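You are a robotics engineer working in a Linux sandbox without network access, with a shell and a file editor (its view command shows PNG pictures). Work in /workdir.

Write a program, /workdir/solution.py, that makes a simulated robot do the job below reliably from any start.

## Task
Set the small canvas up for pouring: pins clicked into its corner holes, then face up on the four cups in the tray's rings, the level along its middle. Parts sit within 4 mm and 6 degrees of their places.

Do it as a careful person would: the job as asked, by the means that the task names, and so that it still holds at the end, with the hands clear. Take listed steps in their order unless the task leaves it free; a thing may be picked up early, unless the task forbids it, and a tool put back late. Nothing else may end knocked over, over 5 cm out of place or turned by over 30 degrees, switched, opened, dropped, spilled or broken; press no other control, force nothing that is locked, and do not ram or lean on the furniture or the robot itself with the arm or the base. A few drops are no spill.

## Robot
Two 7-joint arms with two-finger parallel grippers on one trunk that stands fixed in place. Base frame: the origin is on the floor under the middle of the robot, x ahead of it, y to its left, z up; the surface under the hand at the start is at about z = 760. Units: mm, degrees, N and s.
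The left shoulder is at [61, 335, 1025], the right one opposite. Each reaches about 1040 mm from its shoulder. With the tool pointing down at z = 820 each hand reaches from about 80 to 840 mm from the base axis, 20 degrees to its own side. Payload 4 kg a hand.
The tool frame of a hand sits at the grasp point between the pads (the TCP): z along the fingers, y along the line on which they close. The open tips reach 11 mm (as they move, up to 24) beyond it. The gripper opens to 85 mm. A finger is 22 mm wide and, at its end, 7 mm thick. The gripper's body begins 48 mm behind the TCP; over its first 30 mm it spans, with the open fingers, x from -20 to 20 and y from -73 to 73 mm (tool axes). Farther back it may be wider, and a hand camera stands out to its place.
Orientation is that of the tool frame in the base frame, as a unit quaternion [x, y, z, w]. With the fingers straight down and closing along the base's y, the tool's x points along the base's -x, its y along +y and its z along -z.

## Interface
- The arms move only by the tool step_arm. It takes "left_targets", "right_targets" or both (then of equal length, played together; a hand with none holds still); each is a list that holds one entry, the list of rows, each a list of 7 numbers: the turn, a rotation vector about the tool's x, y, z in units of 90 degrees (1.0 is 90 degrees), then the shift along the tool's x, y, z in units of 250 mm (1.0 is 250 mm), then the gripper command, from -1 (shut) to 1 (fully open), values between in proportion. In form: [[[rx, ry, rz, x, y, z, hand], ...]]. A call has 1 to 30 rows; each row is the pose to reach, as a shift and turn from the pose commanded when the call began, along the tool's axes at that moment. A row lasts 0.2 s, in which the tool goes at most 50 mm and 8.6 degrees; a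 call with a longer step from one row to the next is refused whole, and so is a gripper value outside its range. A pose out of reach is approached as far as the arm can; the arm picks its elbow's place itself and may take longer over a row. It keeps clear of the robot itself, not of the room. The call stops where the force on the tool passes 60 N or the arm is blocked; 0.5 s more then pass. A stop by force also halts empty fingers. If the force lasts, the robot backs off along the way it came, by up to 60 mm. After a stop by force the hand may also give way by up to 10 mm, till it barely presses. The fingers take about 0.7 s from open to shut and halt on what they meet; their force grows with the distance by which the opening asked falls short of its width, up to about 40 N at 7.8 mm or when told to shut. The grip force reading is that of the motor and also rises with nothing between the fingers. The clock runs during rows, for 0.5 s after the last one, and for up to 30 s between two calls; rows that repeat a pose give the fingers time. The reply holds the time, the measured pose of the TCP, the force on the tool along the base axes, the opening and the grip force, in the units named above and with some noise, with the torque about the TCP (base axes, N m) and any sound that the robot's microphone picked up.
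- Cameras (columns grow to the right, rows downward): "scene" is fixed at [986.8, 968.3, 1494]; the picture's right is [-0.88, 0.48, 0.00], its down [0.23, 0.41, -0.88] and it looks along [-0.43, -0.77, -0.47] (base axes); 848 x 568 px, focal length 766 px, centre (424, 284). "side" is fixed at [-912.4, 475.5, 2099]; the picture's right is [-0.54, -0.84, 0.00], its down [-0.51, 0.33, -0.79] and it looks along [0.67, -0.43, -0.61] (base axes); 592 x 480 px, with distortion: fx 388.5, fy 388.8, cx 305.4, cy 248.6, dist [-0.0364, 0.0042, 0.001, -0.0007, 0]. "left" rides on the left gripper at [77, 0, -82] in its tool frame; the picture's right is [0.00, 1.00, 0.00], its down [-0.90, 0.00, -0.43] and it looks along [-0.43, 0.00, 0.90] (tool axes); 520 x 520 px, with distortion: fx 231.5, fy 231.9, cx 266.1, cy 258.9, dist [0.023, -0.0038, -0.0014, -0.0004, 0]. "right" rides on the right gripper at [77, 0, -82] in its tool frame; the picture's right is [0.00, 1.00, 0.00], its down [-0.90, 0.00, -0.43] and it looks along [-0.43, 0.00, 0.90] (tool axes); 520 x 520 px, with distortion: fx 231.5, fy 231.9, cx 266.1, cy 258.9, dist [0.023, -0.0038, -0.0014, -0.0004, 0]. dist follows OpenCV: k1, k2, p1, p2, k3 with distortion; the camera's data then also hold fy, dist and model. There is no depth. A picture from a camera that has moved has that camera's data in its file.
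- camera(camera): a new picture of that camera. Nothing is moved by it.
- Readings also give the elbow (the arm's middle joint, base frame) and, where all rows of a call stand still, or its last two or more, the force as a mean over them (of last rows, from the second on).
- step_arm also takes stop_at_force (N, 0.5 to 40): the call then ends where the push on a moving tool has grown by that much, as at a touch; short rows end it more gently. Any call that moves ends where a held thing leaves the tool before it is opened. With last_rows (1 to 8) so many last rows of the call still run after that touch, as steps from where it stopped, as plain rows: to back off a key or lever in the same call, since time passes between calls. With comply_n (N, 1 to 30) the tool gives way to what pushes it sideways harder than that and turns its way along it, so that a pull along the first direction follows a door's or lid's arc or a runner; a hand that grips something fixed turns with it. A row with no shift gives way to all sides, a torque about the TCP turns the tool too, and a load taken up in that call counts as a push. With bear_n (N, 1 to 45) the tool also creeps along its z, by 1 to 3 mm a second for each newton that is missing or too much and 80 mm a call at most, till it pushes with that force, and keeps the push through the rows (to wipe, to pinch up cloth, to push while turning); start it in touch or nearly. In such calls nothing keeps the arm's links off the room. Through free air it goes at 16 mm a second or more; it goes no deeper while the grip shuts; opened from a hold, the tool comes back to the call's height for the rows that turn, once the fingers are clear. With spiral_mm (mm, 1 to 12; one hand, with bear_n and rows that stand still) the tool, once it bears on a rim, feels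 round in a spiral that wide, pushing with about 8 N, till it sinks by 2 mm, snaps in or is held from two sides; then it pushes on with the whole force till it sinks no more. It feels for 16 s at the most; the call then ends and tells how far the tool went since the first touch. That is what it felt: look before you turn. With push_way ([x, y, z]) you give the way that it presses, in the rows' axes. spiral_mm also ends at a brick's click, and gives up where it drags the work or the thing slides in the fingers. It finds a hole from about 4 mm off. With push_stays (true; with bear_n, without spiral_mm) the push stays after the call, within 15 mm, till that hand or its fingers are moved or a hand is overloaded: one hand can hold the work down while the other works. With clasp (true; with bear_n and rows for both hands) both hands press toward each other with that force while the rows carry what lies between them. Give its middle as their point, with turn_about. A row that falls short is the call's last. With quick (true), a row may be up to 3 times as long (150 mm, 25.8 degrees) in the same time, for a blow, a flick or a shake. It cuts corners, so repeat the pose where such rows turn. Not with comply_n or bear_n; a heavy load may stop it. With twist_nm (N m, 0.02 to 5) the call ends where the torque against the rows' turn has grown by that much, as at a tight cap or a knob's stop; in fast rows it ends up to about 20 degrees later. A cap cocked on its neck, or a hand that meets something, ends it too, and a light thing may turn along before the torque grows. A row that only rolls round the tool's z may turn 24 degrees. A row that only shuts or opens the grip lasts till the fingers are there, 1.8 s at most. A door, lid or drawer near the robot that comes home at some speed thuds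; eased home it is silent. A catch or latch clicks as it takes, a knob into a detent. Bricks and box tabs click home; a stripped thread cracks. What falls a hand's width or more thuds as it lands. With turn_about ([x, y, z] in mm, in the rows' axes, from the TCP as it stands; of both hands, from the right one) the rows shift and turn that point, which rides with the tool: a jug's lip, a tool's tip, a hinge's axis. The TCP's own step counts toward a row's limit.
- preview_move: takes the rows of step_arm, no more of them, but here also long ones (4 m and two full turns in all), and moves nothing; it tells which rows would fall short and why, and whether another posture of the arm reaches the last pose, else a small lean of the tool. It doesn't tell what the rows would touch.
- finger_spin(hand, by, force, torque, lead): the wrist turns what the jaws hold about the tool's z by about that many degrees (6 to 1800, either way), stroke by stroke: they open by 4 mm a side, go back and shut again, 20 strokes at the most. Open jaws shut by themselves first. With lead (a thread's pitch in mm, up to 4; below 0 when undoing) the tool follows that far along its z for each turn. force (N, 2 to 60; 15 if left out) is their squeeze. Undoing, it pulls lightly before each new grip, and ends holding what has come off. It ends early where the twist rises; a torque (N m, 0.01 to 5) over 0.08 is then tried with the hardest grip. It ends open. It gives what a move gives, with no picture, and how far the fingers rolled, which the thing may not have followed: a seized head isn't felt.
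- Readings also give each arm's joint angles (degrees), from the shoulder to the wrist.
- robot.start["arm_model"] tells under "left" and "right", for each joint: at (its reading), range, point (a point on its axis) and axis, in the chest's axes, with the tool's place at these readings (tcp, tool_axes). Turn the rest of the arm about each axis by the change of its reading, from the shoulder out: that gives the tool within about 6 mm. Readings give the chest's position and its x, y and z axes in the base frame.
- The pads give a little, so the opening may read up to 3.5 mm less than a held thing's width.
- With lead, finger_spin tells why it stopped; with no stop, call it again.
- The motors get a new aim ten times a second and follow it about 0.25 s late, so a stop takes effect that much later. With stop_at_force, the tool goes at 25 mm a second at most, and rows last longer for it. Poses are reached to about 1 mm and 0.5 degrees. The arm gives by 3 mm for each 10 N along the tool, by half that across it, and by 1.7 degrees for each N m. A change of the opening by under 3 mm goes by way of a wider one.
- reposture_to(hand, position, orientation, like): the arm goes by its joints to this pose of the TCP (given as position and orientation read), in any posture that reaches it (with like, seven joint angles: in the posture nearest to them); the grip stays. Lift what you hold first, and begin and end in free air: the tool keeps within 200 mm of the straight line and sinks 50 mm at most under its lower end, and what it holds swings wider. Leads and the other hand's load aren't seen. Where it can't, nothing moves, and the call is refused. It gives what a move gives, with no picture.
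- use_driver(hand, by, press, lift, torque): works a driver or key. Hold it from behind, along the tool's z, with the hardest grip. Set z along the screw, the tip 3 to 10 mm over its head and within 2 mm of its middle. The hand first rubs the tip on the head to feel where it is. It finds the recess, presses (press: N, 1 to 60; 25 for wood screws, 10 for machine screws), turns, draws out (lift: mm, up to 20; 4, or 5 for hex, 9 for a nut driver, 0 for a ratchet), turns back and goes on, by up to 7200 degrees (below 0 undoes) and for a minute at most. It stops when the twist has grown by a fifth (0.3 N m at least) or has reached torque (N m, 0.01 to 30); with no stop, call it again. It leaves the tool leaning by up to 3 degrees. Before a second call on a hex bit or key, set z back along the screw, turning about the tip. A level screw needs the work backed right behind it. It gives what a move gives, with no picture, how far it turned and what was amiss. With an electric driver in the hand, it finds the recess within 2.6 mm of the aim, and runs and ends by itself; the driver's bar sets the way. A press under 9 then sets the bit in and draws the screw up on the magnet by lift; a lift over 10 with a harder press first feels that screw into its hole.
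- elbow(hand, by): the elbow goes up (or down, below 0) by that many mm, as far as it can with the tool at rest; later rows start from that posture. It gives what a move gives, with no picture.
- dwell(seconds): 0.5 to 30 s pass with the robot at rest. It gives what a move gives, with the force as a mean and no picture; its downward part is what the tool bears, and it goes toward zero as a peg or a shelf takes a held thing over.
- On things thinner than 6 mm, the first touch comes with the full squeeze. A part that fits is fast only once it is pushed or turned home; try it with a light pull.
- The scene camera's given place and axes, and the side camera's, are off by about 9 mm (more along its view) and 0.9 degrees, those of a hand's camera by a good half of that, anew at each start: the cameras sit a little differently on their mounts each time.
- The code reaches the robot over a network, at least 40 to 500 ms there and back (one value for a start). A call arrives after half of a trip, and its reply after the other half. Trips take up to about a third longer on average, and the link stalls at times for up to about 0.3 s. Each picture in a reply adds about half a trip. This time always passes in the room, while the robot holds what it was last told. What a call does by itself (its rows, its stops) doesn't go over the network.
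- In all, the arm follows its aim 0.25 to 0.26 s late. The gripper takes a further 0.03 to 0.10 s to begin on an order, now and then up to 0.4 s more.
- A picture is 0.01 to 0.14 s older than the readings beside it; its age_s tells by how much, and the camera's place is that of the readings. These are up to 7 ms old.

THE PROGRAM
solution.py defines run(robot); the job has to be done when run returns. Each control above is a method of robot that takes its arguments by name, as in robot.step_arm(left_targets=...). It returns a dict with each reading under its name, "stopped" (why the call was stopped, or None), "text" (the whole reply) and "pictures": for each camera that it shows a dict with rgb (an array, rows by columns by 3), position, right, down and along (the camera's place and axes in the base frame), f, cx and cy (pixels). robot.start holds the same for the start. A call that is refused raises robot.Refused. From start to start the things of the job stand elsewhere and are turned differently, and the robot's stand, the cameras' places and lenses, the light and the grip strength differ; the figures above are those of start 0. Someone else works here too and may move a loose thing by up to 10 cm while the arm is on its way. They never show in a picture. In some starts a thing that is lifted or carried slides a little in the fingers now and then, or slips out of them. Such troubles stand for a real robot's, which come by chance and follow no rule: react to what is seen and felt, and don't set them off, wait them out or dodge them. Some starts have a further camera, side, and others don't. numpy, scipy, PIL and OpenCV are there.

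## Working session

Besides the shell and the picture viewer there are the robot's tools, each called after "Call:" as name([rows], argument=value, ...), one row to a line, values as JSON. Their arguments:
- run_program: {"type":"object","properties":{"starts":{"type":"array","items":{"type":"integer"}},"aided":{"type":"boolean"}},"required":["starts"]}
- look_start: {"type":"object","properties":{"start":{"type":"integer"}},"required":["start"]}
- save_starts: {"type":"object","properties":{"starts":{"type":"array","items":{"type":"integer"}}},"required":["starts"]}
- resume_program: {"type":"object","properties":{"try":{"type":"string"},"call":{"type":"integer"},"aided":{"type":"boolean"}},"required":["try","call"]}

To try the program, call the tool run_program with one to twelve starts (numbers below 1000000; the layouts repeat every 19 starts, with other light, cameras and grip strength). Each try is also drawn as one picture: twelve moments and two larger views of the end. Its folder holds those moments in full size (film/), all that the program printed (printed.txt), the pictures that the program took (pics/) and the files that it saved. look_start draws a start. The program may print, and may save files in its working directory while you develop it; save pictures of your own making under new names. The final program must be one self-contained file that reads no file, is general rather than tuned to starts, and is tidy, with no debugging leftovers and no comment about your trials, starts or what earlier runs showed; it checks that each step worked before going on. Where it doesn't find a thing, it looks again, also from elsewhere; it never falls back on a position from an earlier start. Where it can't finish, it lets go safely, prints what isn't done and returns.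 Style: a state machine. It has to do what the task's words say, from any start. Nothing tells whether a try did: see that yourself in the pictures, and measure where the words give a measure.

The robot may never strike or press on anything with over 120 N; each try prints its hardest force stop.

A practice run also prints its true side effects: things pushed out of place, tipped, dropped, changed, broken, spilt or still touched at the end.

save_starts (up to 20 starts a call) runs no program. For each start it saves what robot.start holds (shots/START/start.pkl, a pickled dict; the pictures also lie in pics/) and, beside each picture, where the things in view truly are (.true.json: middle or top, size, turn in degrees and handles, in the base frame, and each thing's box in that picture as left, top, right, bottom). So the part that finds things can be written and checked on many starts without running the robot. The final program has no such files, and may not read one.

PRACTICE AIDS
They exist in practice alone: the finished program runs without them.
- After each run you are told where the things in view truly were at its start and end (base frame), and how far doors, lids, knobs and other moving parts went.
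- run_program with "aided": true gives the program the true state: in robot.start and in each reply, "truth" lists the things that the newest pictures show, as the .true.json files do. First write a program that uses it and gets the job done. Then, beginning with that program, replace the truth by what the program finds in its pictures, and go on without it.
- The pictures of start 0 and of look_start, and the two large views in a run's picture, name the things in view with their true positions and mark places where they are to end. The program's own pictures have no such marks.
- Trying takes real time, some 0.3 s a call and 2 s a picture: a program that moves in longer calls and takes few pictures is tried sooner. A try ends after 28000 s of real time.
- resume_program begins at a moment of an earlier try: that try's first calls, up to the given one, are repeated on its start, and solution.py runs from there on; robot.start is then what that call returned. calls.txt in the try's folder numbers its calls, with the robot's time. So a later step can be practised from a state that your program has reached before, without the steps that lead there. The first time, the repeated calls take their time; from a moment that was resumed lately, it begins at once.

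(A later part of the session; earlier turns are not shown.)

```bash
cd /workdir; cat src/e_fit.py src/f_things.py src/g_pin.py
```

```text
# ---------------------------------------------------------------- fitting shapes to pictures

# A shape is a function of the eye's place in the shape's frame. It lists the edges in sight as
# (tone, edge), where an edge holds points, their tangents and points on the tone's bright side.

def circle(centre, radius, count, outward=True):
    ring = heading(np.arange(count) * 360 / count)
    return np.array([centre + radius * ring, np.cross(UP, ring), centre + (radius - 2 * outward + 1) * ring])


def line(a, b, bright, spacing=6.0):
    a, b = np.array(a, float), np.array(b, float)
    count = max(2, int(np.linalg.norm(b - a) / spacing))
    points = a + np.linspace(0.5, count - 0.5, count)[:, None] / count * (b - a)
    return np.array([points, 0 * points + unit(b - a), points + unit(bright)])


def rectangle(half_x, half_y, z, spacing=6.0, outward=True):
    corners = np.array([[1, 1, 1], [-1, 1, 1], [-1, -1, 1], [1, -1, 1]]) * [half_x, half_y, z]
    return np.hstack([line(a, b, np.cross(UP, b - a) * (2 * outward - 1), spacing)
                      for a, b in zip(corners, np.roll(corners, -1, 0))])


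def box_outline(half, eye, spacing=6.0, ends=True):
    """The edges of a box that border its faces in sight; without `ends` its x faces don't count."""
    half, edges = np.array(half, float), []
    for i, j, k in ((0, 1, 2), (1, 2, 0), (2, 0, 1)):
        for sj, sk in ((1, 1), (1, -1), (-1, 1), (-1, -1)):
            facing = [sign * eye[axis] > half[axis] and (ends or axis > 0) for axis, sign in ((j, sj), (k, sk))]
            if facing[0] != facing[1]:
                along, sides = np.eye(3)[i] * half[i], (np.eye(3)[j] * sj, np.eye(3)[k] * sk)
                middle = (sides[0] + sides[1]) * half
                edges.append(line(middle - along, middle + along, -sides[int(facing[0])], spacing))
    return np.hstack(edges) if edges else np.zeros((3, 0, 3))


def trace(view, shape, pose, reach):
    """Look up to `reach` pixels across each edge. Gives the points, normals, pixels found and their weights."""
    found = []
    steps = np.arange(-reach - 1, reach + 1.1, 0.5)
    for tone, (points, tangents, bright) in shape(pose.into(view.eye.p)):
        pixels, ahead, inner = (view.project(pose.out(p)) for p in (points, points + 0.5 * tangents, bright))
        normals = unit(ahead - pixels)[:, ::-1] * [1, -1]
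        normals *= np.where((normals * (pixels - inner)).sum(1, keepdims=True) < 0, -1, 1)
        seen = view.sees(pixels - 2 * normals) & view.sees(pixels + 2 * normals)
        points, pixels, normals = points[seen], pixels[seen], normals[seen]
        values = sample(view.tone(tone), pixels[:, None] + steps[:, None] * normals[:, None])
        fall = values[:, :-2] - values[:, 2:]
        inner_fall = fall[:, 1:-1]
        peaks = np.where((inner_fall >= fall[:, :-2]) & (inner_fall >= fall[:, 2:]), np.maximum(inner_fall, 0), 0)
        best = (np.sqrt(peaks) * np.exp(-0.6 * (steps[2:-2] / reach) ** 2)).argmax(1)
        index = np.arange(len(best))
        shift = steps[best + 2] + 0.5 * peak_offset(*(fall[index, best + i] for i in range(3)))
        found.append((points, normals, pixels + shift[:, None] * normals, ramp(peaks[index, best], 3, 12)))
    return [np.concatenate(part) for part in zip(*found)]


def fit(shape, guess, views, slack, reaches=(8, 4, 2, 2), mount=None):
    """The pose near the guess that lays the shape's edges on those in the pictures, and the share of them that hold.

    `slack` tells how far the guess may be off, in mm and degrees along its own axes.
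    A camera's `mount` that is given is corrected too.
    """
    slack = np.concatenate([slack, [] if mount is None else [6, 6, 6, 0.7, 0.7, 0.7]])
    free = np.flatnonzero(slack)

    def posed(x):
        change = np.zeros(len(slack))
        change[free] = x * slack[free]
        if mount is not None:
            mount[:] = change[6:]
        return guess.nudged(change[:6])

    def misses(x):
        pose = posed(x)
        return np.concatenate([((view.project(pose.out(points)) - pixels) * normals).sum(1)
                               for view, (points, normals, pixels, _) in zip(views, traces)])

    x = np.zeros(len(free))
    if mount is not None:
        x[-6:] = mount / slack[-6:]
    for reach in reaches:
        traces = [trace(view, shape, posed(x), reach) for view in views]
        weights = np.concatenate([t[3] for t in traces])
        if len(weights) < 12:
            return guess, 0.0
        x = robust_solve(lambda x: misses(x) * weights, x, reach / 5)
    return posed(x), float(np.mean((np.abs(misses(x)) < 0.9) * weights))


def best_of(fits):
    """Of several (pose, merit) pairs, the one with the most merit."""
    return max(fits, key=lambda pair: pair[1], default=(None, 0.0))


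def refit(shape, guess, views, slack, good=0.85):
    """Fit with an ever wider search, until the shape holds well."""
    fits = []
    for reaches in ((2.5, 2), (5, 3, 2), (9, 5, 3, 2), (16, 9, 5, 3, 2)):
        fits.append(fit(shape, guess, views, slack, reaches))
        if fits[-1][1] >= good:
            break
    return best_of(fits)


def robust_solve(residuals, x, scale, rounds=8):
    """Least squares that gives little heed to residuals beyond `scale`; x is expected within about 1 of zero."""
    for _ in range(rounds):
        now = residuals(x)
        slopes = np.array([(residuals(x + 1e-3 * e) - now) / 1e-3 for e in np.eye(len(x))]).T
        change = np.zeros(len(x))
        for _ in range(6):
            heed = slopes.T / (1 + ((now + slopes @ change) / scale) ** 2)
            change = -np.linalg.solve(heed @ slopes + np.eye(len(x)), heed @ now + x)
        x = x + change
        if np.abs(slopes @ change).max() < 0.05:
            break
    return x


# ---------------------------------------------------------------- the things of the job

# Each thing has its frame at its middle, x along its length and z up as it normally stands.
CORNERS = grid([-85.5, 85.5], [-60, 60], [0])          # of the tray's rings and of the canvas's holes
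BOARD, TRAY, CORK = np.array([380, 165, 4.0]), np.array([140, 112.5, 8.0]), np.array([95, 20, 8.0])
CANVAS, LEVEL = np.array([101.5, 76, 9.0]), np.array([75, 9, 15.0])
BAR, BORDER = 32.0, 8.0                                # widths of the canvas's frame and of the cloth on its back
FLOOR_Z, RING_Z, RING_RADIUS = 772.0, 774.3, 32.6      # the tray's floor and its rings
CUP_HALF, CUP_TOP, CUP_RIM = 25.5, 20.5, 29.0
FLAT = np.array([10, 10, 0, 0, 0, 5])                  # the slack of a thing that lies flat at a known height


def within(x, y, half, margin=0.0):
    return (x < half[0] + margin) & (y < half[1] + margin)


def tray_shape(eye):
    """The four rings, which are oval in section."""
    core, tangents, _ = np.hstack([circle(centre + (RING_Z - BOARD_Z - TRAY[2]) * UP, RING_RADIUS, 36)
                                   for centre in CORNERS])
    across = unit(np.cross(tangents, core - eye)) * [1.95, 1.95, 3.2]
    return [("warm", np.hstack([[core + side * across, tangents, core] for side in (1, -1)]))]


def board_shape(eye):
    return [("blue", box_outline(BOARD, eye, 12))]


def cork_shape(eye):
    return [("warm", box_outline(CORK, eye))]


def canvas_back_shape(eye):
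    """The canvas with its z out of the back: the wood's border and the holes."""
    holes = [circle(corner + CANVAS[2] * UP, 2.3, 8) for corner in CORNERS]
    return [("wood", rectangle(CANVAS[0] - BORDER, CANVAS[1] - BORDER, CANVAS[2], 5)), ("dark", np.hstack(holes))]


def canvas_face_shape(eye):
    return [("white", box_outline(CANVAS, eye))]


def cup_shape(eye):
    rim = circle((1 - CUP_HALF) * UP, CUP_RIM, 48)
    wall_in_sight = ((eye - rim[0]) * (rim[0] - rim[2] + 0.16 * UP)).sum(1) > 0
    return [("white", np.hstack([circle(CUP_HALF * UP, CUP_TOP, 40), rim[:, wall_in_sight]]))]


def level_shape(eye):
    edge = box_outline(LEVEL - [5, 0.6, 0.6], eye, 3.5, ends=False)
    return [("yellow", edge[:, (np.abs(edge[0, :, 0]) > 24) | (edge[0, :, 2] < 0)])]


def find_tray(views):
    def rings(x, y):
        off = np.abs(np.hypot(x - CORNERS[-1, 0], y - CORNERS[-1, 1]) - RING_RADIUS)
        return off < 4, (off > 8) & (off < 14)

    chart = Chart(views, RING_Z, half=(300, 400))
    score, guess = chart.match(chart.colour("orange"), rings, 155, range(0, 180, 3))
    return guess.raised(BOARD_Z + TRAY[2] - RING_Z) if score > 0.08 else None


def find_board(views):
    def rim(x, y):
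        return within(x, y, BOARD) & ~within(x, y, BOARD, -20), within(x, y, BOARD, 20) & ~within(x, y, BOARD)

    chart = Chart(views, BOARD_Z)
    score, guess = chart.match(chart.colour("blue"), rim, 440, range(70, 111, 2))
    return fit(board_shape, guess.raised(-BOARD[2]), views, FLAT)[0] if score > 0.3 else None


def find_canvas(views, **area):
    """The canvas lying face down."""
    def frame(x, y):
        wood = within(x, y, CANVAS, -BORDER - 1) & ~within(x, y, CANVAS, -BAR + 1)
        cloth = within(x, y, CANVAS, 2) & ~within(x, y, CANVAS, -BORDER + 1) | within(x, y, CANVAS, -BAR - 10)
        return wood, cloth

    chart = Chart(views, BOARD_Z + 2 * CANVAS[2], **area)
    score, guess = chart.match(chart.colour("wood"), frame, 132, range(0, 180, 4))
    pose, share = fit(canvas_back_shape, guess.raised(-CANVAS[2]), views, [8, 8, 0.3, 0.3, 0.3, 4])
    return pose if score > 0.3 and share > 0.45 else None


def find_cork(views, canvas):
    def bar(x, y):
        return within(x, y, CORK), within(x, y, CORK, 15) & ~within(x, y, CORK, 4)

    chart = Chart(views, BOARD_Z + 2 * CORK[2])
    wood = chart.colour("wood")
    if canvas is not None:
        wood[within(*np.abs(canvas.into(chart.places))[..., :2].transpose(2, 0, 1), CANVAS)] = 0
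    score, guess = chart.match(wood, bar, 120, range(0, 180, 4))
    return fit(cork_shape, guess.raised(-CORK[2]), views, FLAT)[0] if score > 0.5 else None


def fit_cup(guess, views):
    return refit(cup_shape, guess, views, [4, 4, 3, 8, 8, 0])


def find_cups(views, **area):
    """Cups that stand upside down show as bright discs, in the same place from everywhere."""
    chart = Chart(views, BOARD_Z + 2 * CUP_HALF - 2, **area)
    slopes = [np.array(np.gradient(layer)) for layer in chart.layers(lambda view: view.tone("white"))]
    slopes = [slope / (np.linalg.norm(slope, axis=0) + 8) for slope in slopes]
    stencil = chart.stencil(28)
    ring = np.exp(-((np.linalg.norm(stencil, axis=-1) - CUP_TOP) / 3) ** 2)
    score = sum(cv2.filter2D(chart.mean([slope[i] for slope in slopes]), -1,
                             (-unit(stencil)[..., i] * ring / ring.sum()).astype(np.float32)) for i in (0, 1))
    cups = [fit_cup(Pose(place).raised(-CUP_HALF), views) for place in chart.peaks(score, 0.27)[:9]]
    return sorted(cups, key=lambda cup: -cup[1])


def find_level(views, supports=(TABLE_Z, BOARD_Z), **area):
    """The level on a surface at one of those heights, upright or on its side."""
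    def bar(x, y):
        return within(x, y, [70, 11]), within(x, y, [90, 36]) & ~within(x, y, [76, 24])

    chart = Chart(views, supports[-1] + LEVEL[2], **area)
    score, guess = chart.match(chart.colour("yellow"), bar, 100, range(0, 180, 4))
    if score < 0.35:
        return None
    vial, fits = grid(range(-16, 17, 4), [0], [9]), []
    for support in supports:
        for half, roll in ((LEVEL[2], 0), (LEVEL[1], 90), (LEVEL[1], -90)):
            start = guess.nudged([0, 0, support + half - guess.p[2], roll, 0, 0])
            slack = [8, 6, 0.5, 0.3, 1, 2] if roll == 0 else [8, 0.5, 6, 0.3, 2, 1]
            pose, share = fit(level_shape, start, views, slack, (12, 6, 3, 2))
            green = max(sample(view.colour("green"), view.project(pose.out(vial))).mean() for view in views)
            fits.append((pose, share + green))
    pose, merit = best_of(fits)
    return pose if merit > 0.8 else None


# ---------------------------------------------------------------- pins

# A pin's head is three convex pieces, each given as (place along the axis, radius) in mm.
# A pin's x runs from the knob to the needle, and its frame sits in the middle of the head.
PIN_PIECES = [np.array(piece) for piece in (
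    [(-13.1, 7.5), (-11.9, 8.2), (-9.7, 8.2), (-5.8, 5.7)],
    [(-6.8, 5.7), (8.8, 5.9)],
    [(7.9, 5.9), (11.2, 8.7), (12.8, 8.8)])]
PIN_HALF, PIN_TIP, PIN_RADIUS = 13.0, 25.0, 8.65
FAN = heading(np.arange(0, 360, 10.0))[:, :2]


def miss_round(origins, rays, centre, axis, pieces):
    """By how many mm each line of sight passes a solid of revolution (below 0: it goes through)."""
    offset = origins - centre
    cos = rays @ axis
    along = unit(axis - cos[:, None] * rays)
    u, v = (offset * along).sum(1), (offset * np.cross(rays, along)).sum(1)
    sin = np.sqrt(np.maximum(1 - cos ** 2, 0))[:, None]
    reach = u[:, None] * FAN[:, 0] + v[:, None] * FAN[:, 1]
    lengthwise, crosswise = sin * FAN[:, 0], np.hypot(cos[:, None] * FAN[:, 0], FAN[:, 1])
    return np.min([(reach - np.max([s * lengthwise + r * crosswise for s, r in piece], 0)).max(1)
                   for piece in pieces], 0)


def pin_pose(centre, axis):
    """A pin's frame, with its y level."""
    axis = unit(axis)
    return Pose(centre, rot_z(azimuth(axis)) @ rot_y(-np.degrees(np.arcsin(axis[2]))))


class PinOutlines:
    """The outlines of red things round a place, gathered from several pictures."""

    def __init__(self, views, centre, radius=24.0):
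        self.views, parts = [], [np.zeros((0, 7))]
        for view in views:
            eye = view.eye
            pixel_size = np.linalg.norm(centre - eye.p) / view.focal[0]
            rays = view.rays(view.red_outline)
            rays = rays[np.linalg.norm(np.cross(rays, centre - eye.p), axis=1) < radius]
            if len(rays) > 12:
                self.views.append(view)
                parts.append(np.c_[0 * rays + eye.p, rays, np.full(len(rays), pixel_size)])
        self.origins, self.rays, self.pixel_sizes = np.split(np.vstack(parts), [3, 6], 1)

    def misses(self, pose):
        return miss_round(self.origins, self.rays, pose.p, pose.R[:, 0], PIN_PIECES) / self.pixel_sizes[:, 0]

    def fit(self, guess, slack, scales=(2.0, 0.5)):
        """The best pose near the guess, and how much of a pin's outline and colour is there (0 to about 1)."""
        if not self.views:
            return guess, 0.0
        spread, x = np.array(slack, float), np.zeros(6)
        for scale in scales:
            x = robust_solve(lambda x: self.misses(guess.nudged(x * spread)), x, scale, 6)
        pose = guess.nudged(x * spread)
        body = pose.out(grid([-10, -5, 0, 5, 10], [0], [0]))
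        red = np.median([sample(view.colour("red"), view.project(body)).mean() for view in self.views])
        matched = np.exp(-(self.misses(pose) / 0.6) ** 2) @ self.pixel_sizes[:, 0]
        whole = sum(52 + 30 * np.linalg.norm(np.cross(unit(pose.p - view.eye.p), pose.R[:, 0])) for view in self.views)
        return pose, float(matched / whole * min(1.0, red / 0.8))


def held_pin_shape(eye):
    """A pin between the fingers. Seen from behind, its knob is red and its flange lies in shadow;
    seen from the side, only its two ends are lit."""
    def rim(place, radius):
        return circle(place * UP, radius, 40) @ rot_y(90).T

    if eye[0] > -0.7 * np.linalg.norm(eye):
        ends = [rim(-12.9, 7.8), rim(12.6, 8.8)]
        return [("red", np.hstack([end[:, (end[0] @ (eye * [0, 1, 1]) * (end[0, :, 0] - eye[0]) * end[0, :, 0] < 0)]
                                   for end in ends]))]
    flange = rim(12.0, 8.8)
    at_knob = flange[0] + (eye - flange[0]) * 22.5 / (12.0 - eye[0])
    return [("red", rim(-11.3, 8.2)), ("dark", flange[:, np.hypot(*at_knob[:, 1:].T) > 9.0])]


def needle_evidence(pose, view):
    """How much a thin line stands out where the needle would be."""
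    across = unit(np.cross(pose.R[:, 0], pose.p - view.eye.p))
    needle = pose.out(grid(np.arange(16.0, 23.5), [0], [0]))
    values = sample(view.planes[1], view.project(needle[:, None] + np.arange(-3.5, 3.6, 0.5)[:, None] * across))
    left, middle, right = values[:, :-8], values[:, 4:-4], values[:, 8:]
    ridge = np.abs(middle - (left + right) / 2) - np.abs(left - right) / 2
    return float(np.maximum(ridge.max(1), 0).mean())


def fit_pin(views, centre):
    """The pose of a loose pin round a place, however it lies, and its merit."""
    outlines = PinOutlines(views, centre)
    axes = [*heading(np.arange(0, 180, 45.0)), UP]
    rough, _ = best_of(outlines.fit(pin_pose(centre, axis), [6, 6, 6, 0, 20, 30], [2.0]) for axis in axes)
    fits = [outlines.fit(pin_pose(rough.p, way * rough.R[:, 0]), [3, 3, 3, 0, 10, 10], (1.0, 0.5)) for way in (1, -1)]
    pose, merit = max(fits, key=lambda pair: pair[1] + 0.004 * sum(
        needle_evidence(pair[0], view) / len(outlines.views) for view in outlines.views))
    for support in (TABLE_Z, BOARD_Z, FLOOR_Z):
        if abs(pose.p[2] - PIN_RADIUS - support) < 2 and abs(pose.R[2, 0]) < 0.08:
            flat = pin_pose([*pose.p[:2], support + PIN_RADIUS], heading(pose.yaw) + 0.015 * UP)
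            pose = outlines.fit(flat, [2, 2, 0, 0, 0, 5], [0.5])[0]
    return pin_pose(pose.p, pose.R[:, 0]), merit


def find_pins(views, may_lie, **area):
    """The pins that lie low over the table, at the places that `may_lie` allows."""
    chart = Chart(views, BOARD_Z + 7, **area)
    red, pins = chart.colour("red") * may_lie(chart.places), []
    for _ in range(9):
        spots = chart.peaks(cv2.GaussianBlur(red, (0, 0), 2.0), 0.4)
        if len(spots) == 0:
            break
        pin, merit = fit_pin(views, spots[0])
        red[np.linalg.norm(chart.places - spots[0], axis=-1) < 12] = 0
        if merit > 0.4 and pin.p[2] < BOARD_Z + 45 and all(pin.gap(other)[0] > 12 for other in pins):
            pins.append(pin)
            red[pin_block(pin).distance(chart.places) < 4] = 0
    return pins


def pin_block(pin):
    axis = pin.R[:, 0]
    return Block(pin.p, pin.yaw, [8 * np.hypot(*axis[:2]), 0], pin.p[2] + PIN_RADIUS + 9 * abs(axis[2]), PIN_RADIUS + 1)
```

```bash
cd /workdir; cat src/i_scene.py src/j_grips.py; cat harness.py cfg.py lg.sh rv.py lib.py t13.py
```

```text
# ---------------------------------------------------------------- what is known of the table

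def sits(thing, place, distance=3.0, angle=3.0):
    """Whether a thing that looks the same both ways round is at a place."""
    return (thing is not None and np.linalg.norm(thing.p - place.p) < distance
            and abs(wrap(thing.yaw - place.yaw, 180)) < angle and angle_between(thing.R[:, 2], place.R[:, 2]) < angle + 1)


class Scene:
    """Where the things were last seen. The canvas's z points out of its back."""

    def __init__(self):
        self.tray = self.board = self.cork = self.canvas = self.level = None
        self.pins, self.cups = [], []       # the loose pins, and all cups
        self.filled = set()                 # corners of the canvas in which a pin stands

    @property
    def bench(self):
        """The middle of the board's top, with x pointing away from the robot."""
        return self.board @ Pose(BOARD[2] * UP, rot_z(-90))

    def surroundings(self):
        """The zones off the board in which the table's other things stand."""
        card = self.bench @ Pose([3, 439, 0], rot_z(27))
        zones = [(self.bench, 215, 600, -600, 520, 850), (self.bench, 235, 600, -600, 520, 895),
                 (self.bench, 110, 240, -640, -510, 875),
                 (card, 0, 220, 0, 450, 825), (card, 40, 220, 0, 450, 895), (card, 85, 220, 0, 450, 1010)]
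        return [Block(frame.out([(x0 + x1) / 2, (y0 + y1) / 2, 0]), frame.yaw, [(x1 - x0) / 2, (y1 - y0) / 2], top)
                for frame, x0, x1, y0, y1, top in zones]

    def set_canvas(self, canvas):
        """Take a new sighting of the canvas; it looks the same both ways round, so its corners keep their numbers."""
        turned = self.canvas is not None and canvas.R[:, 0] @ self.canvas.R[:, 0] < 0
        self.canvas = canvas @ Pose(R=rot_z(180 * turned))

    def hole(self, corner):
        return self.canvas.out(CORNERS[corner] + CANVAS[2] * UP)

    def ring(self, corner):
        return self.tray.out(CORNERS[corner] + (FLOOR_Z - BOARD_Z - TRAY[2]) * UP)

    def cup_in(self, corner):
        """The cup that stands properly in that ring, if any."""
        place = self.ring(corner) + CUP_HALF * UP
        return next((cup for cup in self.cups
                     if np.linalg.norm(cup.p - place) < 3 and angle_between(cup.R[:, 2], UP) < 3.5), None)

    def canvas_place(self):
        """Where the canvas belongs: face up, its pins on the cups."""
        height = FLOOR_Z + 2 * CUP_HALF + 2 * PIN_HALF + CANVAS[2]
        return Pose([*self.tray.p[:2], height], hand_down(self.tray.yaw))

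    def level_place(self):
        return Pose(self.canvas.p + (CANVAS[2] + LEVEL[2]) * UP, rot_z(self.canvas.yaw))

    def blocks(self, *without):
        """Everything that a hand must keep clear of."""
        def wanted(things):
            return [thing for thing in things if thing is not None and not any(thing is other for other in without)]

        def box(thing, half, **more):
            return Block(thing.p, thing.yaw, np.abs(rot_z(-thing.yaw) @ thing.R)[:2] @ half,
                         thing.p[2] + np.abs(thing.R[2]) @ half, **more)

        blocks = [box(self.board, BOARD), box(self.tray, TRAY, wall=7), Block(self.tray.p, self.tray.yaw, TRAY[:2], FLOOR_Z)]
        blocks += [Block(self.ring(corner), 0, [0, 0], RING_Z + 3.5, RING_RADIUS + 2, 4) for corner in range(4)]
        blocks += [box(cork, CORK) for cork in wanted([self.cork])] + [box(level, LEVEL) for level in wanted([self.level])]
        blocks += [pin_block(pin) for pin in wanted(self.pins)]
        for cup in wanted(self.cups):
            tilt = np.hypot(*cup.R[:2, 2])
            blocks += [Block(cup.out([0, 0, z]), 0, [0, 0], cup.out([0, 0, z + 9])[2] + radius * tilt, radius)
                       for z, radius in ((-17, 30), (0, 27), (17, 24))]
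        for canvas in wanted([self.canvas]):
            face_down = canvas.R[2, 2] > 0.9
            blocks.append(box(canvas, CANVAS, wall=BAR if face_down else None))
            blocks += [Block(self.hole(corner), 0, [0, 0], self.hole(corner)[2] + 2 * PIN_HALF, PIN_RADIUS)
                       for corner in self.filled if face_down]
        return blocks + self.surroundings()

    def support(self, point):
        """The height of table, board or tray under a point."""
        if within(*np.abs(self.tray.into(point)[:2]), TRAY):
            return FLOOR_Z
        return BOARD_Z if within(*np.abs(self.board.into(point)[:2]), BOARD) else TABLE_Z

    def free_places(self, near, room, *without):
        """Places on board or tray with that much room round them, the roomy and near ones first."""
        places = self.bench.out(grid(np.arange(-120, 121, 20), np.arange(-340, 341, 20), [0]))
        places[:, 2] = [self.support(place) for place in places]
        standing = [block for block in self.blocks(*without) if block.frame.p[2] > FLOOR_Z + 1]
        free = np.min([block.across(places) for block in standing], 0)
        if self.canvas is not None and not any(self.canvas is other for other in without):
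            free[within(*np.abs(self.canvas.into(places))[:, :2].T, CANVAS)] = 0
        order = np.argsort(0.03 * np.linalg.norm(places - near, axis=1) - np.minimum(free, room + 25))
        return [places[i] for i in order if free[i] >= room]

    def may_hold_loose_pin(self, places):
        """Red things count as loose pins only near the board, and not at the canvas's holes."""
        own = self.bench.into(places)
        allowed = (own[..., 0] > -260) & (np.abs(own[..., 1]) < 560)
        for block in self.surroundings():
            allowed &= block.across(places) > 0
        for corner in self.filled:
            allowed &= np.linalg.norm((places - self.hole(corner))[..., :2], axis=-1) > 26
        return allowed


# ---------------------------------------------------------------- ways to hold things

@dataclass
class Grip:
    """A way to take a thing: the tool's pose, the opening to come with, and the thing's pose in the shut hand."""
    tool: Pose
    opening: float
    hold: Pose
    merit: float = 0.0


def reach_ease(arm, pose, lift=45.0):
    """How easily the arm comes down on a pose from above (minus infinity: not at all)."""
    return arm.kin.plan([pose.raised(lift), pose])[0]


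def clear_grips(arm, grips, blocks, least=0.8):
    """The grips that the arm can reach with that much room to spare, about the best first."""
    grips = sorted(grips, key=lambda grip: -grip.merit)
    for first in range(0, len(grips), 48):
        batch, rated = grips[first:first + 48], []
        rooms = np.minimum(*(hand_room(blocks, [grip.tool for grip in batch], [grip.opening - shut for grip in batch])
                             for shut in (0, 7)))
        for grip, room in zip(batch, rooms):
            ease = reach_ease(arm, grip.tool) if room >= least else -np.inf
            if np.isfinite(ease):
                rated.append(replace(grip, merit=grip.merit + 0.2 * ease + 2 * min(room, 4)))
        yield from sorted(rated, key=lambda grip: -grip.merit)


def placings(hold, pose, opening, yaws=range(0, 360, 15)):
    """Ways to bring a held thing to a pose, turned about the vertical as suits the arm."""
    return [Grip(Pose(pose.p, rot_z(yaw) @ pose.R) @ hold.inv(), opening, hold) for yaw in yaws]


def pin_grips(pin, leans, depths=(7, 4.5), sways=(0,), slides=(0,)):
    """Grips across a pin's head. With a positive lean the fingers point toward the needle and stop short of the
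    flange, so that the pin can be stood in a hole. The depth is how far their lowest corner reaches past the axis."""
    rolls = sways if abs(pin.R[2, 0]) < 0.7 else range(0, 360, 20)
    approaches = ((32, 0, 0), (25, 0, -3), (25, 3, -5), (25, -3, -5), (25, 6, -25), (25, -6, -25))
    for lean, camera, roll, depth, slide in product(leans, (180, 0), rolls, depths, slides):
        R = hand_down(camera, lean if camera == 0 else -lean)
        cos, sin = heading(lean)[:2]
        tips = np.array([np.sign(lean) * (10.3 - 11 * cos) + slide, 0, 11 * abs(sin) - depth])
        tool = Pose(tips - tip_reach(2 * PIN_RADIUS) * R[:, 2], R)
        placed = pin @ Pose(R=turn([1, 0, 0], roll)) @ tool
        for opening, shift, cost in approaches if placed.R[2, 2] < -0.45 else ():
            merit = 3 * depth - 0.3 * abs(lean - leans[0]) + 4 * (camera == 180) - 10 * abs(placed.R[2, 1]) - abs(slide)
            yield Grip(placed.shifted(shift * placed.R[:, 1]), opening, tool.inv(), merit + cost)


def pin_presses(knob):
    """Ways to put the shut fingertips on a pin's knob."""
    for yaw, lean in product(range(0, 360, 30), (0, 12, 24, 36)):
        R = hand_down(yaw, lean)
        yield Grip(Pose(knob - R @ [-11.0 * np.sign(lean), 0, tip_reach(0)], R), 8, Pose(), -0.3 * lean)


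def cup_grips(cup):
    for yaw, lean, opening in product(range(0, 360, 20), (0, 10, 20, 30), (72, 60)):
        R = hand_down(yaw, lean)
        tips = (CUP_HALF - 20 + 5 * np.sin(np.radians(lean))) * UP
        tool = Pose(tips - tip_reach(2 * CUP_TOP + 6) * R[:, 2], R)
        yield Grip(cup @ tool, opening, tool.inv(), 0.3 * opening - 0.35 * lean)


def bar_grips(canvas):
    """Grips from above across a bar of the canvas's frame."""
    for side, camera, lean, opening in product((0, 90, 180, 270), (90, -90), (0, 15, -15), (50, 42)):
        on_long_bar = side % 180 == 90
        R = hand_down(side + camera, lean)
        tips = (CANVAS[int(on_long_bar)] - BAR / 2) * heading(side) + (11 * abs(np.sin(np.radians(lean))) - 4) * UP
        tool = Pose(tips - tip_reach(BAR) * R[:, 2], R)
        yield Grip(canvas @ tool, opening, tool.inv(), 8 * on_long_bar + 0.5 * opening - 0.4 * abs(lean))


def edge_grips(canvas):
    """Grips from the robot's right that pinch the canvas's short edge between two pins."""
    end = -np.sign(canvas.R[1, 0])
    for swing, up in product((0, 15, -15, 30, -30), (1, -1)):
        way = -end * heading(swing)
        R = np.array([np.cross(up * UP, way), up * UP, way]).T
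        tool = Pose([end * (CANVAS[0] - 26), 0, 0] - tip_reach(2 * CANVAS[2]) * way, R)
        yield Grip(canvas @ tool, 44, tool.inv(), -0.5 * abs(swing))


def rolling(tool, way, height=0.0):
    """Half a turn about the fingers, in steps."""
    return [tool.raised(height) @ Pose(R=rot_z(way * angle)) for angle in range(0, 181, 20)]


def hands_apart(one, other):
    """The gap between two half-open hands in these poses."""
    return np.linalg.norm(one.out(hand_points(45))[:, None] - other.out(hand_points(45)), axis=-1).min()


def level_grips(level, places=(0, 12, -12)):
    """Grips from above across the level, however it lies."""
    height, flat = np.abs(level.R[2]) @ LEVEL, Pose(level.p, rot_z(level.yaw))
    for place, yaw, lean, gap, spare in product(places, (0, 180), (0, 10, -10, 20, -20, 30, -30), (24, 11), (3, 10)):
        R = hand_down(yaw, lean)
        tips = np.array([place, 0, spare - height + 11 * abs(np.sin(np.radians(lean)))])
        tool = flat @ Pose(tips - tip_reach(level_width(level)) * R[:, 2], R)
        merit = 0.4 * gap - spare - 0.35 * abs(lean) - 0.3 * abs(place - places[0])
        if spare < height:
            yield Grip(tool, level_width(level) + gap, tool.inv() @ level, merit)


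def level_width(level):
    """How wide the level is between fingers that come from above."""
    return 2 * (LEVEL[1] if abs(level.R[2, 2]) > 0.7 else LEVEL[2])


"""Dev only: runs the job with logging, snapshots for resume, and optional hooks from cfg.py."""
from dev import *
import lib,traceback,copy,importlib,builtins
def fmt(P):
    if P is None: return 'None'
    if isinstance(P,Pose): return '<%.1f %.1f %.1f y%.1f e%.1f z%.1f>'%(*P.p,P.yaw,np.degrees(np.arcsin(np.clip(P.R[2,0],-1,1))),angle_between(P.R[:,2],UP))
    if isinstance(P,(list,tuple)): return '['+' '.join(fmt(x) for x in P)+']'
    if isinstance(P,(float,np.floating)): return '%.2f'%P
    return str(P)
def snapshot(job):
    rb=job.rig.robot; rd=job.rig.reading; job.rig.robot=None; job.rig.reading={k:v for k,v in rd.items() if k not in('pictures','truth')}
    b=pickle.dumps(job); job.rig.robot=rb; job.rig.reading=rd; return b
def play(robot):
    import cfg
    s=int(os.getcwd().split('start')[-1].split('_')[0]); job=None; base=0
    if robot.start.get('t',1)>0.5:
        snaps={}
        for f in sorted(glob.glob(f'/workdir/runs/*_start{s}*/states.pkl')): 
            for n,(t,b) in pickle.load(open(f,'rb')).items():
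                if n==cfg.CALL and (not cfg.TRY or cfg.TRY in f): snaps[f]=b
        job=pickle.loads(snaps[sorted(snaps)[-1]]); base=getattr(cfg,'BASE',0) or cfg.CALL
    px=Proxy(robot,base)
    if job is None: job=Job(px)
    else: job.rig.robot=px
    depth=[0]
    def spy(owner,name,label=None):
        f=getattr(owner,name)
        def g(*a,**k):
            depth[0]+=1
            try: r=f(*a,**k)
            finally: depth[0]-=1
            if not depth[0]: px.note('   >',name,getattr(a[0],'__name__','') if a else '',('from '+fmt(a[1])) if len(a)>1 and isinstance(a[1],Pose) else '',fmt(r))
            return r
        setattr(owner,name,g)
    for n in [n for n in dir(lib) if n.startswith(('find_','fit','refit'))]: spy(lib,n)
    spy(PinOutlines,'fit')
    if not hasattr(Arm,'look0'): Arm.look0=Arm.look
    def look(a):
        v=Arm.look0(a); tr=px.pics[-1].get('truth')
        for b in job.arms:
            if tr and b.held:
                P=b.pose@b.hold; c=P.out([6,0,0]) if b.held=='pin' else P.p
                ts=[t for t in tr if t['name'].endswith(b.held) and np.linalg.norm(t['centre']-c)<60]
                if ts:
                    t=min(ts,key=lambda t:np.linalg.norm(t['centre']-c)); px.note('   T held',b.held,'err(own axes)',P.R.T@(t['centre']-c),'true yaw/tilt',t['yaw'],t['tilt'],'mine',fmt(P))
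        return v
    Arm.look=look
    lib.print=lambda *a:(px.note('!!',*a),builtins.print(px.n,*a))
    states={}; t0=time.time()
    if hasattr(cfg,'before'): cfg.before(job,px,s)
    while job.state is not State.DONE:
        states[px.n]=(job.state.name,snapshot(job)); pickle.dump(states,open('states.pkl','wb'))
        px.tag=job.state.name; px.note('==',px.n,job.state.name,'real %.0f'%(time.time()-t0))
        if hasattr(cfg,'stop') and cfg.stop(job,px,s): break
        try: job.advance()
        except Exception: px.note(traceback.format_exc()); builtins.print(traceback.format_exc()[-500:]); break
    if hasattr(cfg,'after'): cfg.after(job,px,s)
    px.note('== END',px.n); builtins.print('calls',px.n,'setbacks',job.setbacks,'real %.0f'%(time.time()-t0))
CALL=0; TRY=''
def stop(job,px,s): return False
#!/bin/bash
# lg.sh RUN FROM TO : log lines between calls
awk -v a=$2 -v b=${3:-99999} '{ if ($1 ~ /^[0-9]+$/) n=$1; if (n>=a && n<=b) print }' runs/$1*/log.txt | sed 's/  */ /g; s/\[ /[/g; s/ \]/]/g' | cut -c1-${W:-230}
"""helpers to review a harness run"""
from t18 import *
import lib
def load(run):
    run=glob.glob(f'/workdir/runs/{run}*')[0]; st=pickle.load(open(run+'/states.pkl','rb'))
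    jobs={n:pickle.loads(b) for n,(t,b) in st.items()}; last=jobs[max(jobs)]
    V,M=views_of(run,{'left':last.left.mount,'right':last.right.mount}); return V,jobs
def at(V,n): return next(v for v in V if v.meta['call']==n)
import glob,os,pickle,json,time
for _f in sorted(glob.glob('/workdir/src/*.py')):
    exec(compile(open(_f).read(),_f,'exec'))
np.set_printoptions(precision=2,suppress=True,linewidth=200)
def start(s): return pickle.load(open(f'/workdir/shots/{s}/start.pkl','rb'))
def truth(s):
    seen={}
    for f in glob.glob(f'/workdir/shots/{s}/pics/*.true.json'):
        for t in json.load(open(f))['things']: seen[(t['name'],tuple(t['centre']))]=t
    return [seen[k] for k in sorted(seen)]
from dev import *
def crop(v,P,half,size):
    c=np.round(v.project(np.array(P,float))).astype(int); im=cv2.copyMakeBorder(v.rgb,200,200,200,200,cv2.BORDER_CONSTANT)
    return cv2.resize(im[c[1]+200-half:c[1]+200+half,c[0]+200-half:c[0]+200+half],(size,size),interpolation=cv2.INTER_CUBIC)
def sheet(ims,n,name='v/a.png'):
    ims=list(ims)
    while len(ims)%n: ims.append(ims[0]*0)
    cv2.imwrite(name,np.vstack([np.hstack(ims[i:i+n]) for i in range(0,len(ims),n)])[...,::-1])
if __name__=='__main__':
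    ims=[]
    for s,tag,name,half in((3,'level0','pocket level',105),(18,'level0','pocket level',105),(18,'canvas0','small canvas',135)):
        V,M=views_of(RUNS[s]); ims+=[crop(v,things(s,name)[0]['centre'],half,400) for v in V if v.tag==tag]
    P=[]
    for s,k in((9,2),(9,0),(6,0),(17,0)):
        V,M=views_of(RUNS[s]); P+=[crop(v,things(s,'giant push pin')[k]['centre'],40,200) for v in V if v.tag==f'pin{k}']
    ims+=[np.vstack([np.hstack(P[i:i+2]),np.hstack(P[i+2:i+4])]) for i in(0,4)]
    sheet(ims,4)
def overlay(v,shape,P,half,size,reach=3,centre=None):
    ctr=P.p if centre is None else centre
    im=crop(v,ctr,half,size); c=np.round(v.project(ctr)); k=size/2/half
    pts,n,px,w=trace(v,shape,P,reach); m=v.project(P.out(pts))
    f=lambda p:tuple(int(x) for x in np.round(((p-c+half+.5)*k-.5)*16))
    for a,b,ww in zip(m,px,w):
        cv2.circle(im,f(b),20,(255,0,255) if ww>.5 else (0,0,0),-1,shift=4); cv2.circle(im,f(a),14,(0,255,0),-1,shift=4)
    return im
```

```bash
cd /workdir; cat dev.py t18.py t24.py t30.py; ls runs | tail -30; cat solution.py; ls shots
```

```text
"""Development harness: logs calls and pictures, never part of the solution."""
from lib import *
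import lib,re
class Proxy:
    def __init__(s,robot,base=0):
        s._r=robot; s.start=robot.start; s.Refused=robot.Refused; s.n=base; s.last=robot.start; s.pics=[]; s.tag=''
        s.log=open('log.txt','w'); s.t0=time.time()
    def note(s,*a): print(*a,file=s.log,flush=True)
    def __getattr__(s,name):
        if name.startswith('_'): raise AttributeError(name)
        def f(**kw):
            try: r=getattr(s._r,name)(**kw)
            except s.Refused as e: s.note('REFUSED',name,e); raise
            s.n+=1
            if name=='camera':
                h=kw['camera']; p=r['pictures'][h]
                if h in('left','right'):
                    s.pics.append(dict({k:v for k,v in p.items() if k!='rgb'},hand=h,tcp=s.last[h+'_position'],width=s.last[h+'_gripper_width'],tag=s.tag,call=s.n,truth=r.get('truth'),
                        other={k:v for k,v in s.last.items() if k.endswith(('position','orientation','width'))}))
                    pickle.dump(s.pics,open('views.pkl','wb'))
                s.note(s.n,'camera',h,'#%d'%(len(s.pics)-1),s.tag)
            elif name=='preview_move': s.note(s.n,name,r['text'][:200])
            else:
                s.last=r; h=kw.get('hand') or ('left' if 'left_targets' in kw else 'right')
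                R=Rotation.from_quat(r[h+'_orientation']).as_matrix()
                extra={k:v for k,v in r.items() if not k.startswith(('left_','right_','chest')) and 'allow' not in k and k not in('truth','t','text','stopped','pictures') and not k.startswith('stopped')}
                rows=len(kw.get(h+'_targets',[[]])[0])
                s.note(s.n,name[:4],h[0],rows,'t%.0f'%r['t'],np.array(r[h+'_position']),'yaw%.0f z%.0f'%(azimuth(R[:,0]),angle_between(R[:,2],-UP)),'F',np.round(r.get(h+'_mean force',r[h+'_ft_force']),1),'w',r[h+'_gripper_width'],r[h+'_grasp_force'],
                    np.round(r[h+'_joint angles']).astype(int),re.sub(r'stopped in row|\(\w+ hand\)|; the commanded.*|the force on the tool changed by','',r['stopped'] or '')[:130],str(extra or '').replace('the left tool went since the first touch','went')[:200])
            return r
        return f
def views_of(run,mounts=None):
    from PIL import Image
    P=pickle.load(open(f'{run}/views.pkl','rb'))
    files=sorted(f for f in glob.glob(f'{run}/pics/*.png') if f.endswith(('left.png','right.png')) and not os.path.basename(f).startswith('000'))
    mounts=mounts or {'left':np.zeros(6),'right':np.zeros(6)}
    V=[]
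    for p,f in zip(P,files[-len(P):]):
        v=View(dict(p,rgb=np.array(Image.open(f).convert('RGB'))),p['tcp'],mounts[p['hand']],p['width']); v.tag=p['tag']; v.hand=p['hand']; v.file=f; v.meta=p; V.append(v)
    return V,mounts
def things(s,name): return [t for t in truth(s) if t['name']==name]
def which_layout(start_):
    b=np.array(start_['left_position']+start_['right_position'])
    return int(os.getcwd().split('start')[-1])%19
RUNS={1:'runs/011_start1',3:'runs/011_start3',**{s:f'runs/012_start{s}' for s in(0,2,5,6,9,12,17,18)}}
def tpose(t): return Pose(t['centre'],rot_z(t['yaw']))
from t13 import *
MO=pickle.load(open('mounts.pkl','rb')); ims=[]
def pin_overlay(v,P,half=26,size=200):
    im=crop(v,P.p,half,size); c=np.round(v.project(P.p)); k=size/2/half
    px=grid(np.arange(size),np.arange(size))[:,::-1]; rays=v.rays((px+.5)/k-.5+c-half)
    m=miss_round(0*rays+v.eye.p,rays,P.p,P.R[:,0],PIN_PIECES).reshape(size,size)
    im[np.abs(m)<.1]=(0,255,0)
    for p in v.red_outline:
        q=np.round((p-c+half+.5)*k-.5).astype(int)
        if (q>=0).all() and (q<size).all(): cv2.circle(im,tuple(int(x) for x in q),1,(255,255,0),-1)
    q=np.round((v.project(P.out([25,0,0]))-c+half+.5)*k-.5).astype(int); cv2.circle(im,tuple(int(x) for x in q),3,(0,255,255),1)
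    return im
if __name__=='__main__':
  res=[]
  for s,run in RUNS.items():
    V,M=views_of(run,MO[s]); t0=time.time()
    S=[v for v in V if v.tag=='survey']; T=lambda t:[v for v in V if v.tag==t]; ts=things(s,'giant push pin')
    for k,t in enumerate(ts):
        b=fit_pin(T(f'pin{k}'),np.array(t['centre'])+[2,-2,1]); P,q,n=max(b,key=lambda x:x[1]+.002*x[2]); a=P.R[:,0]
        e=np.linalg.norm(P.p+6*a-t['centre']); ea=wrap(azimuth(a)-t['yaw']-90,180); et=abs(np.degrees(np.arcsin(a[2])))-abs(t['tilt']-90)
        res.append((s,k,e,ea,et,q))
        if (e>1.3 or abs(et)>3.5 or q<.6) and len(ims)<24: print(s,k,'%.1f %.0f %.0f q%.2f'%(e,ea,et,q)); ims+=[pin_overlay(v,P) for v in T(f'pin{k}')]
  print(np.percentile(np.abs(res),[50,90],axis=0)[:,2:]); sheet(ims,8)
from dev import *
class FR:
    def __init__(s,st): s.start=st
def true_scene(s,flip=1):
    sc=Scene(); g=lambda n:things(s,n)
    b=g('blue work board')[0]; sc.board=Pose(b['centre'],rot_z(b['yaw']+180)); sc.tray=tpose(g('drip tray')[0]); sc.cork=tpose(g('cork block')[0]); sc.canvas=tpose(g('small canvas')[0])
    l=g('pocket level')[0]; sc.level=tpose(l)@Pose(R=turn([1,0,0],l['tilt']))
    sc.cups=[tpose(t) for t in g('riser cup')]
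    for t in g('giant push pin'):
        a=flip*heading(t['yaw']+90)*np.sin(np.radians(t['tilt']))+UP*-np.cos(np.radians(t['tilt']))
        sc.pins.append(pin_pose(t['centre']-6*a,a))
    return sc
def arms(s):
    rig=Rig(FR(start(s))); return Arm(rig,'left'),Arm(rig,'right')
if __name__=='__main__':
  for s in range(19):
    L,R=arms(s); t0=time.time(); out=[]
    for flip in(1,-1):
        sc=true_scene(s,flip)
        for p in sc.pins:
            bl=sc.blocks(p)
            if bl[7].across(p.out(grid([-12,0,12],[0],[0]))).min()<8: out.append('--'); continue
            d=next(clear_grips(L,pin_grips(p,(45,35,55)),bl),None)
            if d: out.append('D%d'%d.merit)
            else:
                d=next(clear_grips(L,pin_grips(p,(0,20,-20,-45),(7,4.5,3),(0,13,-13)),bl,.4),None); out.append('v%d'%d.merit if d else 'XX')
        out.append('|')
    print(s,*out,'%.0fs'%(time.time()-t0))
from rv import *
ims=[]
for run in('017_start0','017_start1','017_start2','017_start5','014_start0'):
    V,J=load(run)
    for v in V:
        if v.tag=='SEAT_PIN' and v.tool.p[2]<860:
            n=v.meta['call']; j=J[max(k for k in J if k<n)]; P=v.tool@j.left.hold
            t=min((t for t in v.meta['truth'] if t['name'].endswith('pin')),key=lambda t:np.linalg.norm(t['centre']-P.p))
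            F,q=refit(held_pin_shape,P,[v],[1.5,.3,2,0,5,.5],.7); d=P.inv()@F
            print(run,n,'true err',P.R.T@(t['centre']-P.out([6,0,0])),'tilt',t['tilt'],'| fit',d.out([6,0,0])-[6,0,0],rotvec(d.R),'%.2f'%q)
            ims.append(overlay(v,held_pin_shape,F,32,200))
sheet(ims,8)
002_start0
003_start0
004_start0
005_start0
006_start0
007_start0
008_start0
009_start0
010_start0
011_start1
011_start3
012_start0
012_start12
012_start17
012_start18
012_start2
012_start5
012_start6
012_start9
013_start0
013_start9
014_start0
015_start0
016_start0
017_start0
017_start1
017_start2
017_start5
import sys; sys.path.insert(0,'/workdir')
import harness
def run(robot): harness.play(robot)
0
1
10
11
12
13
14
15
16
17
18
2
3
4
5
6
7
8
9
```

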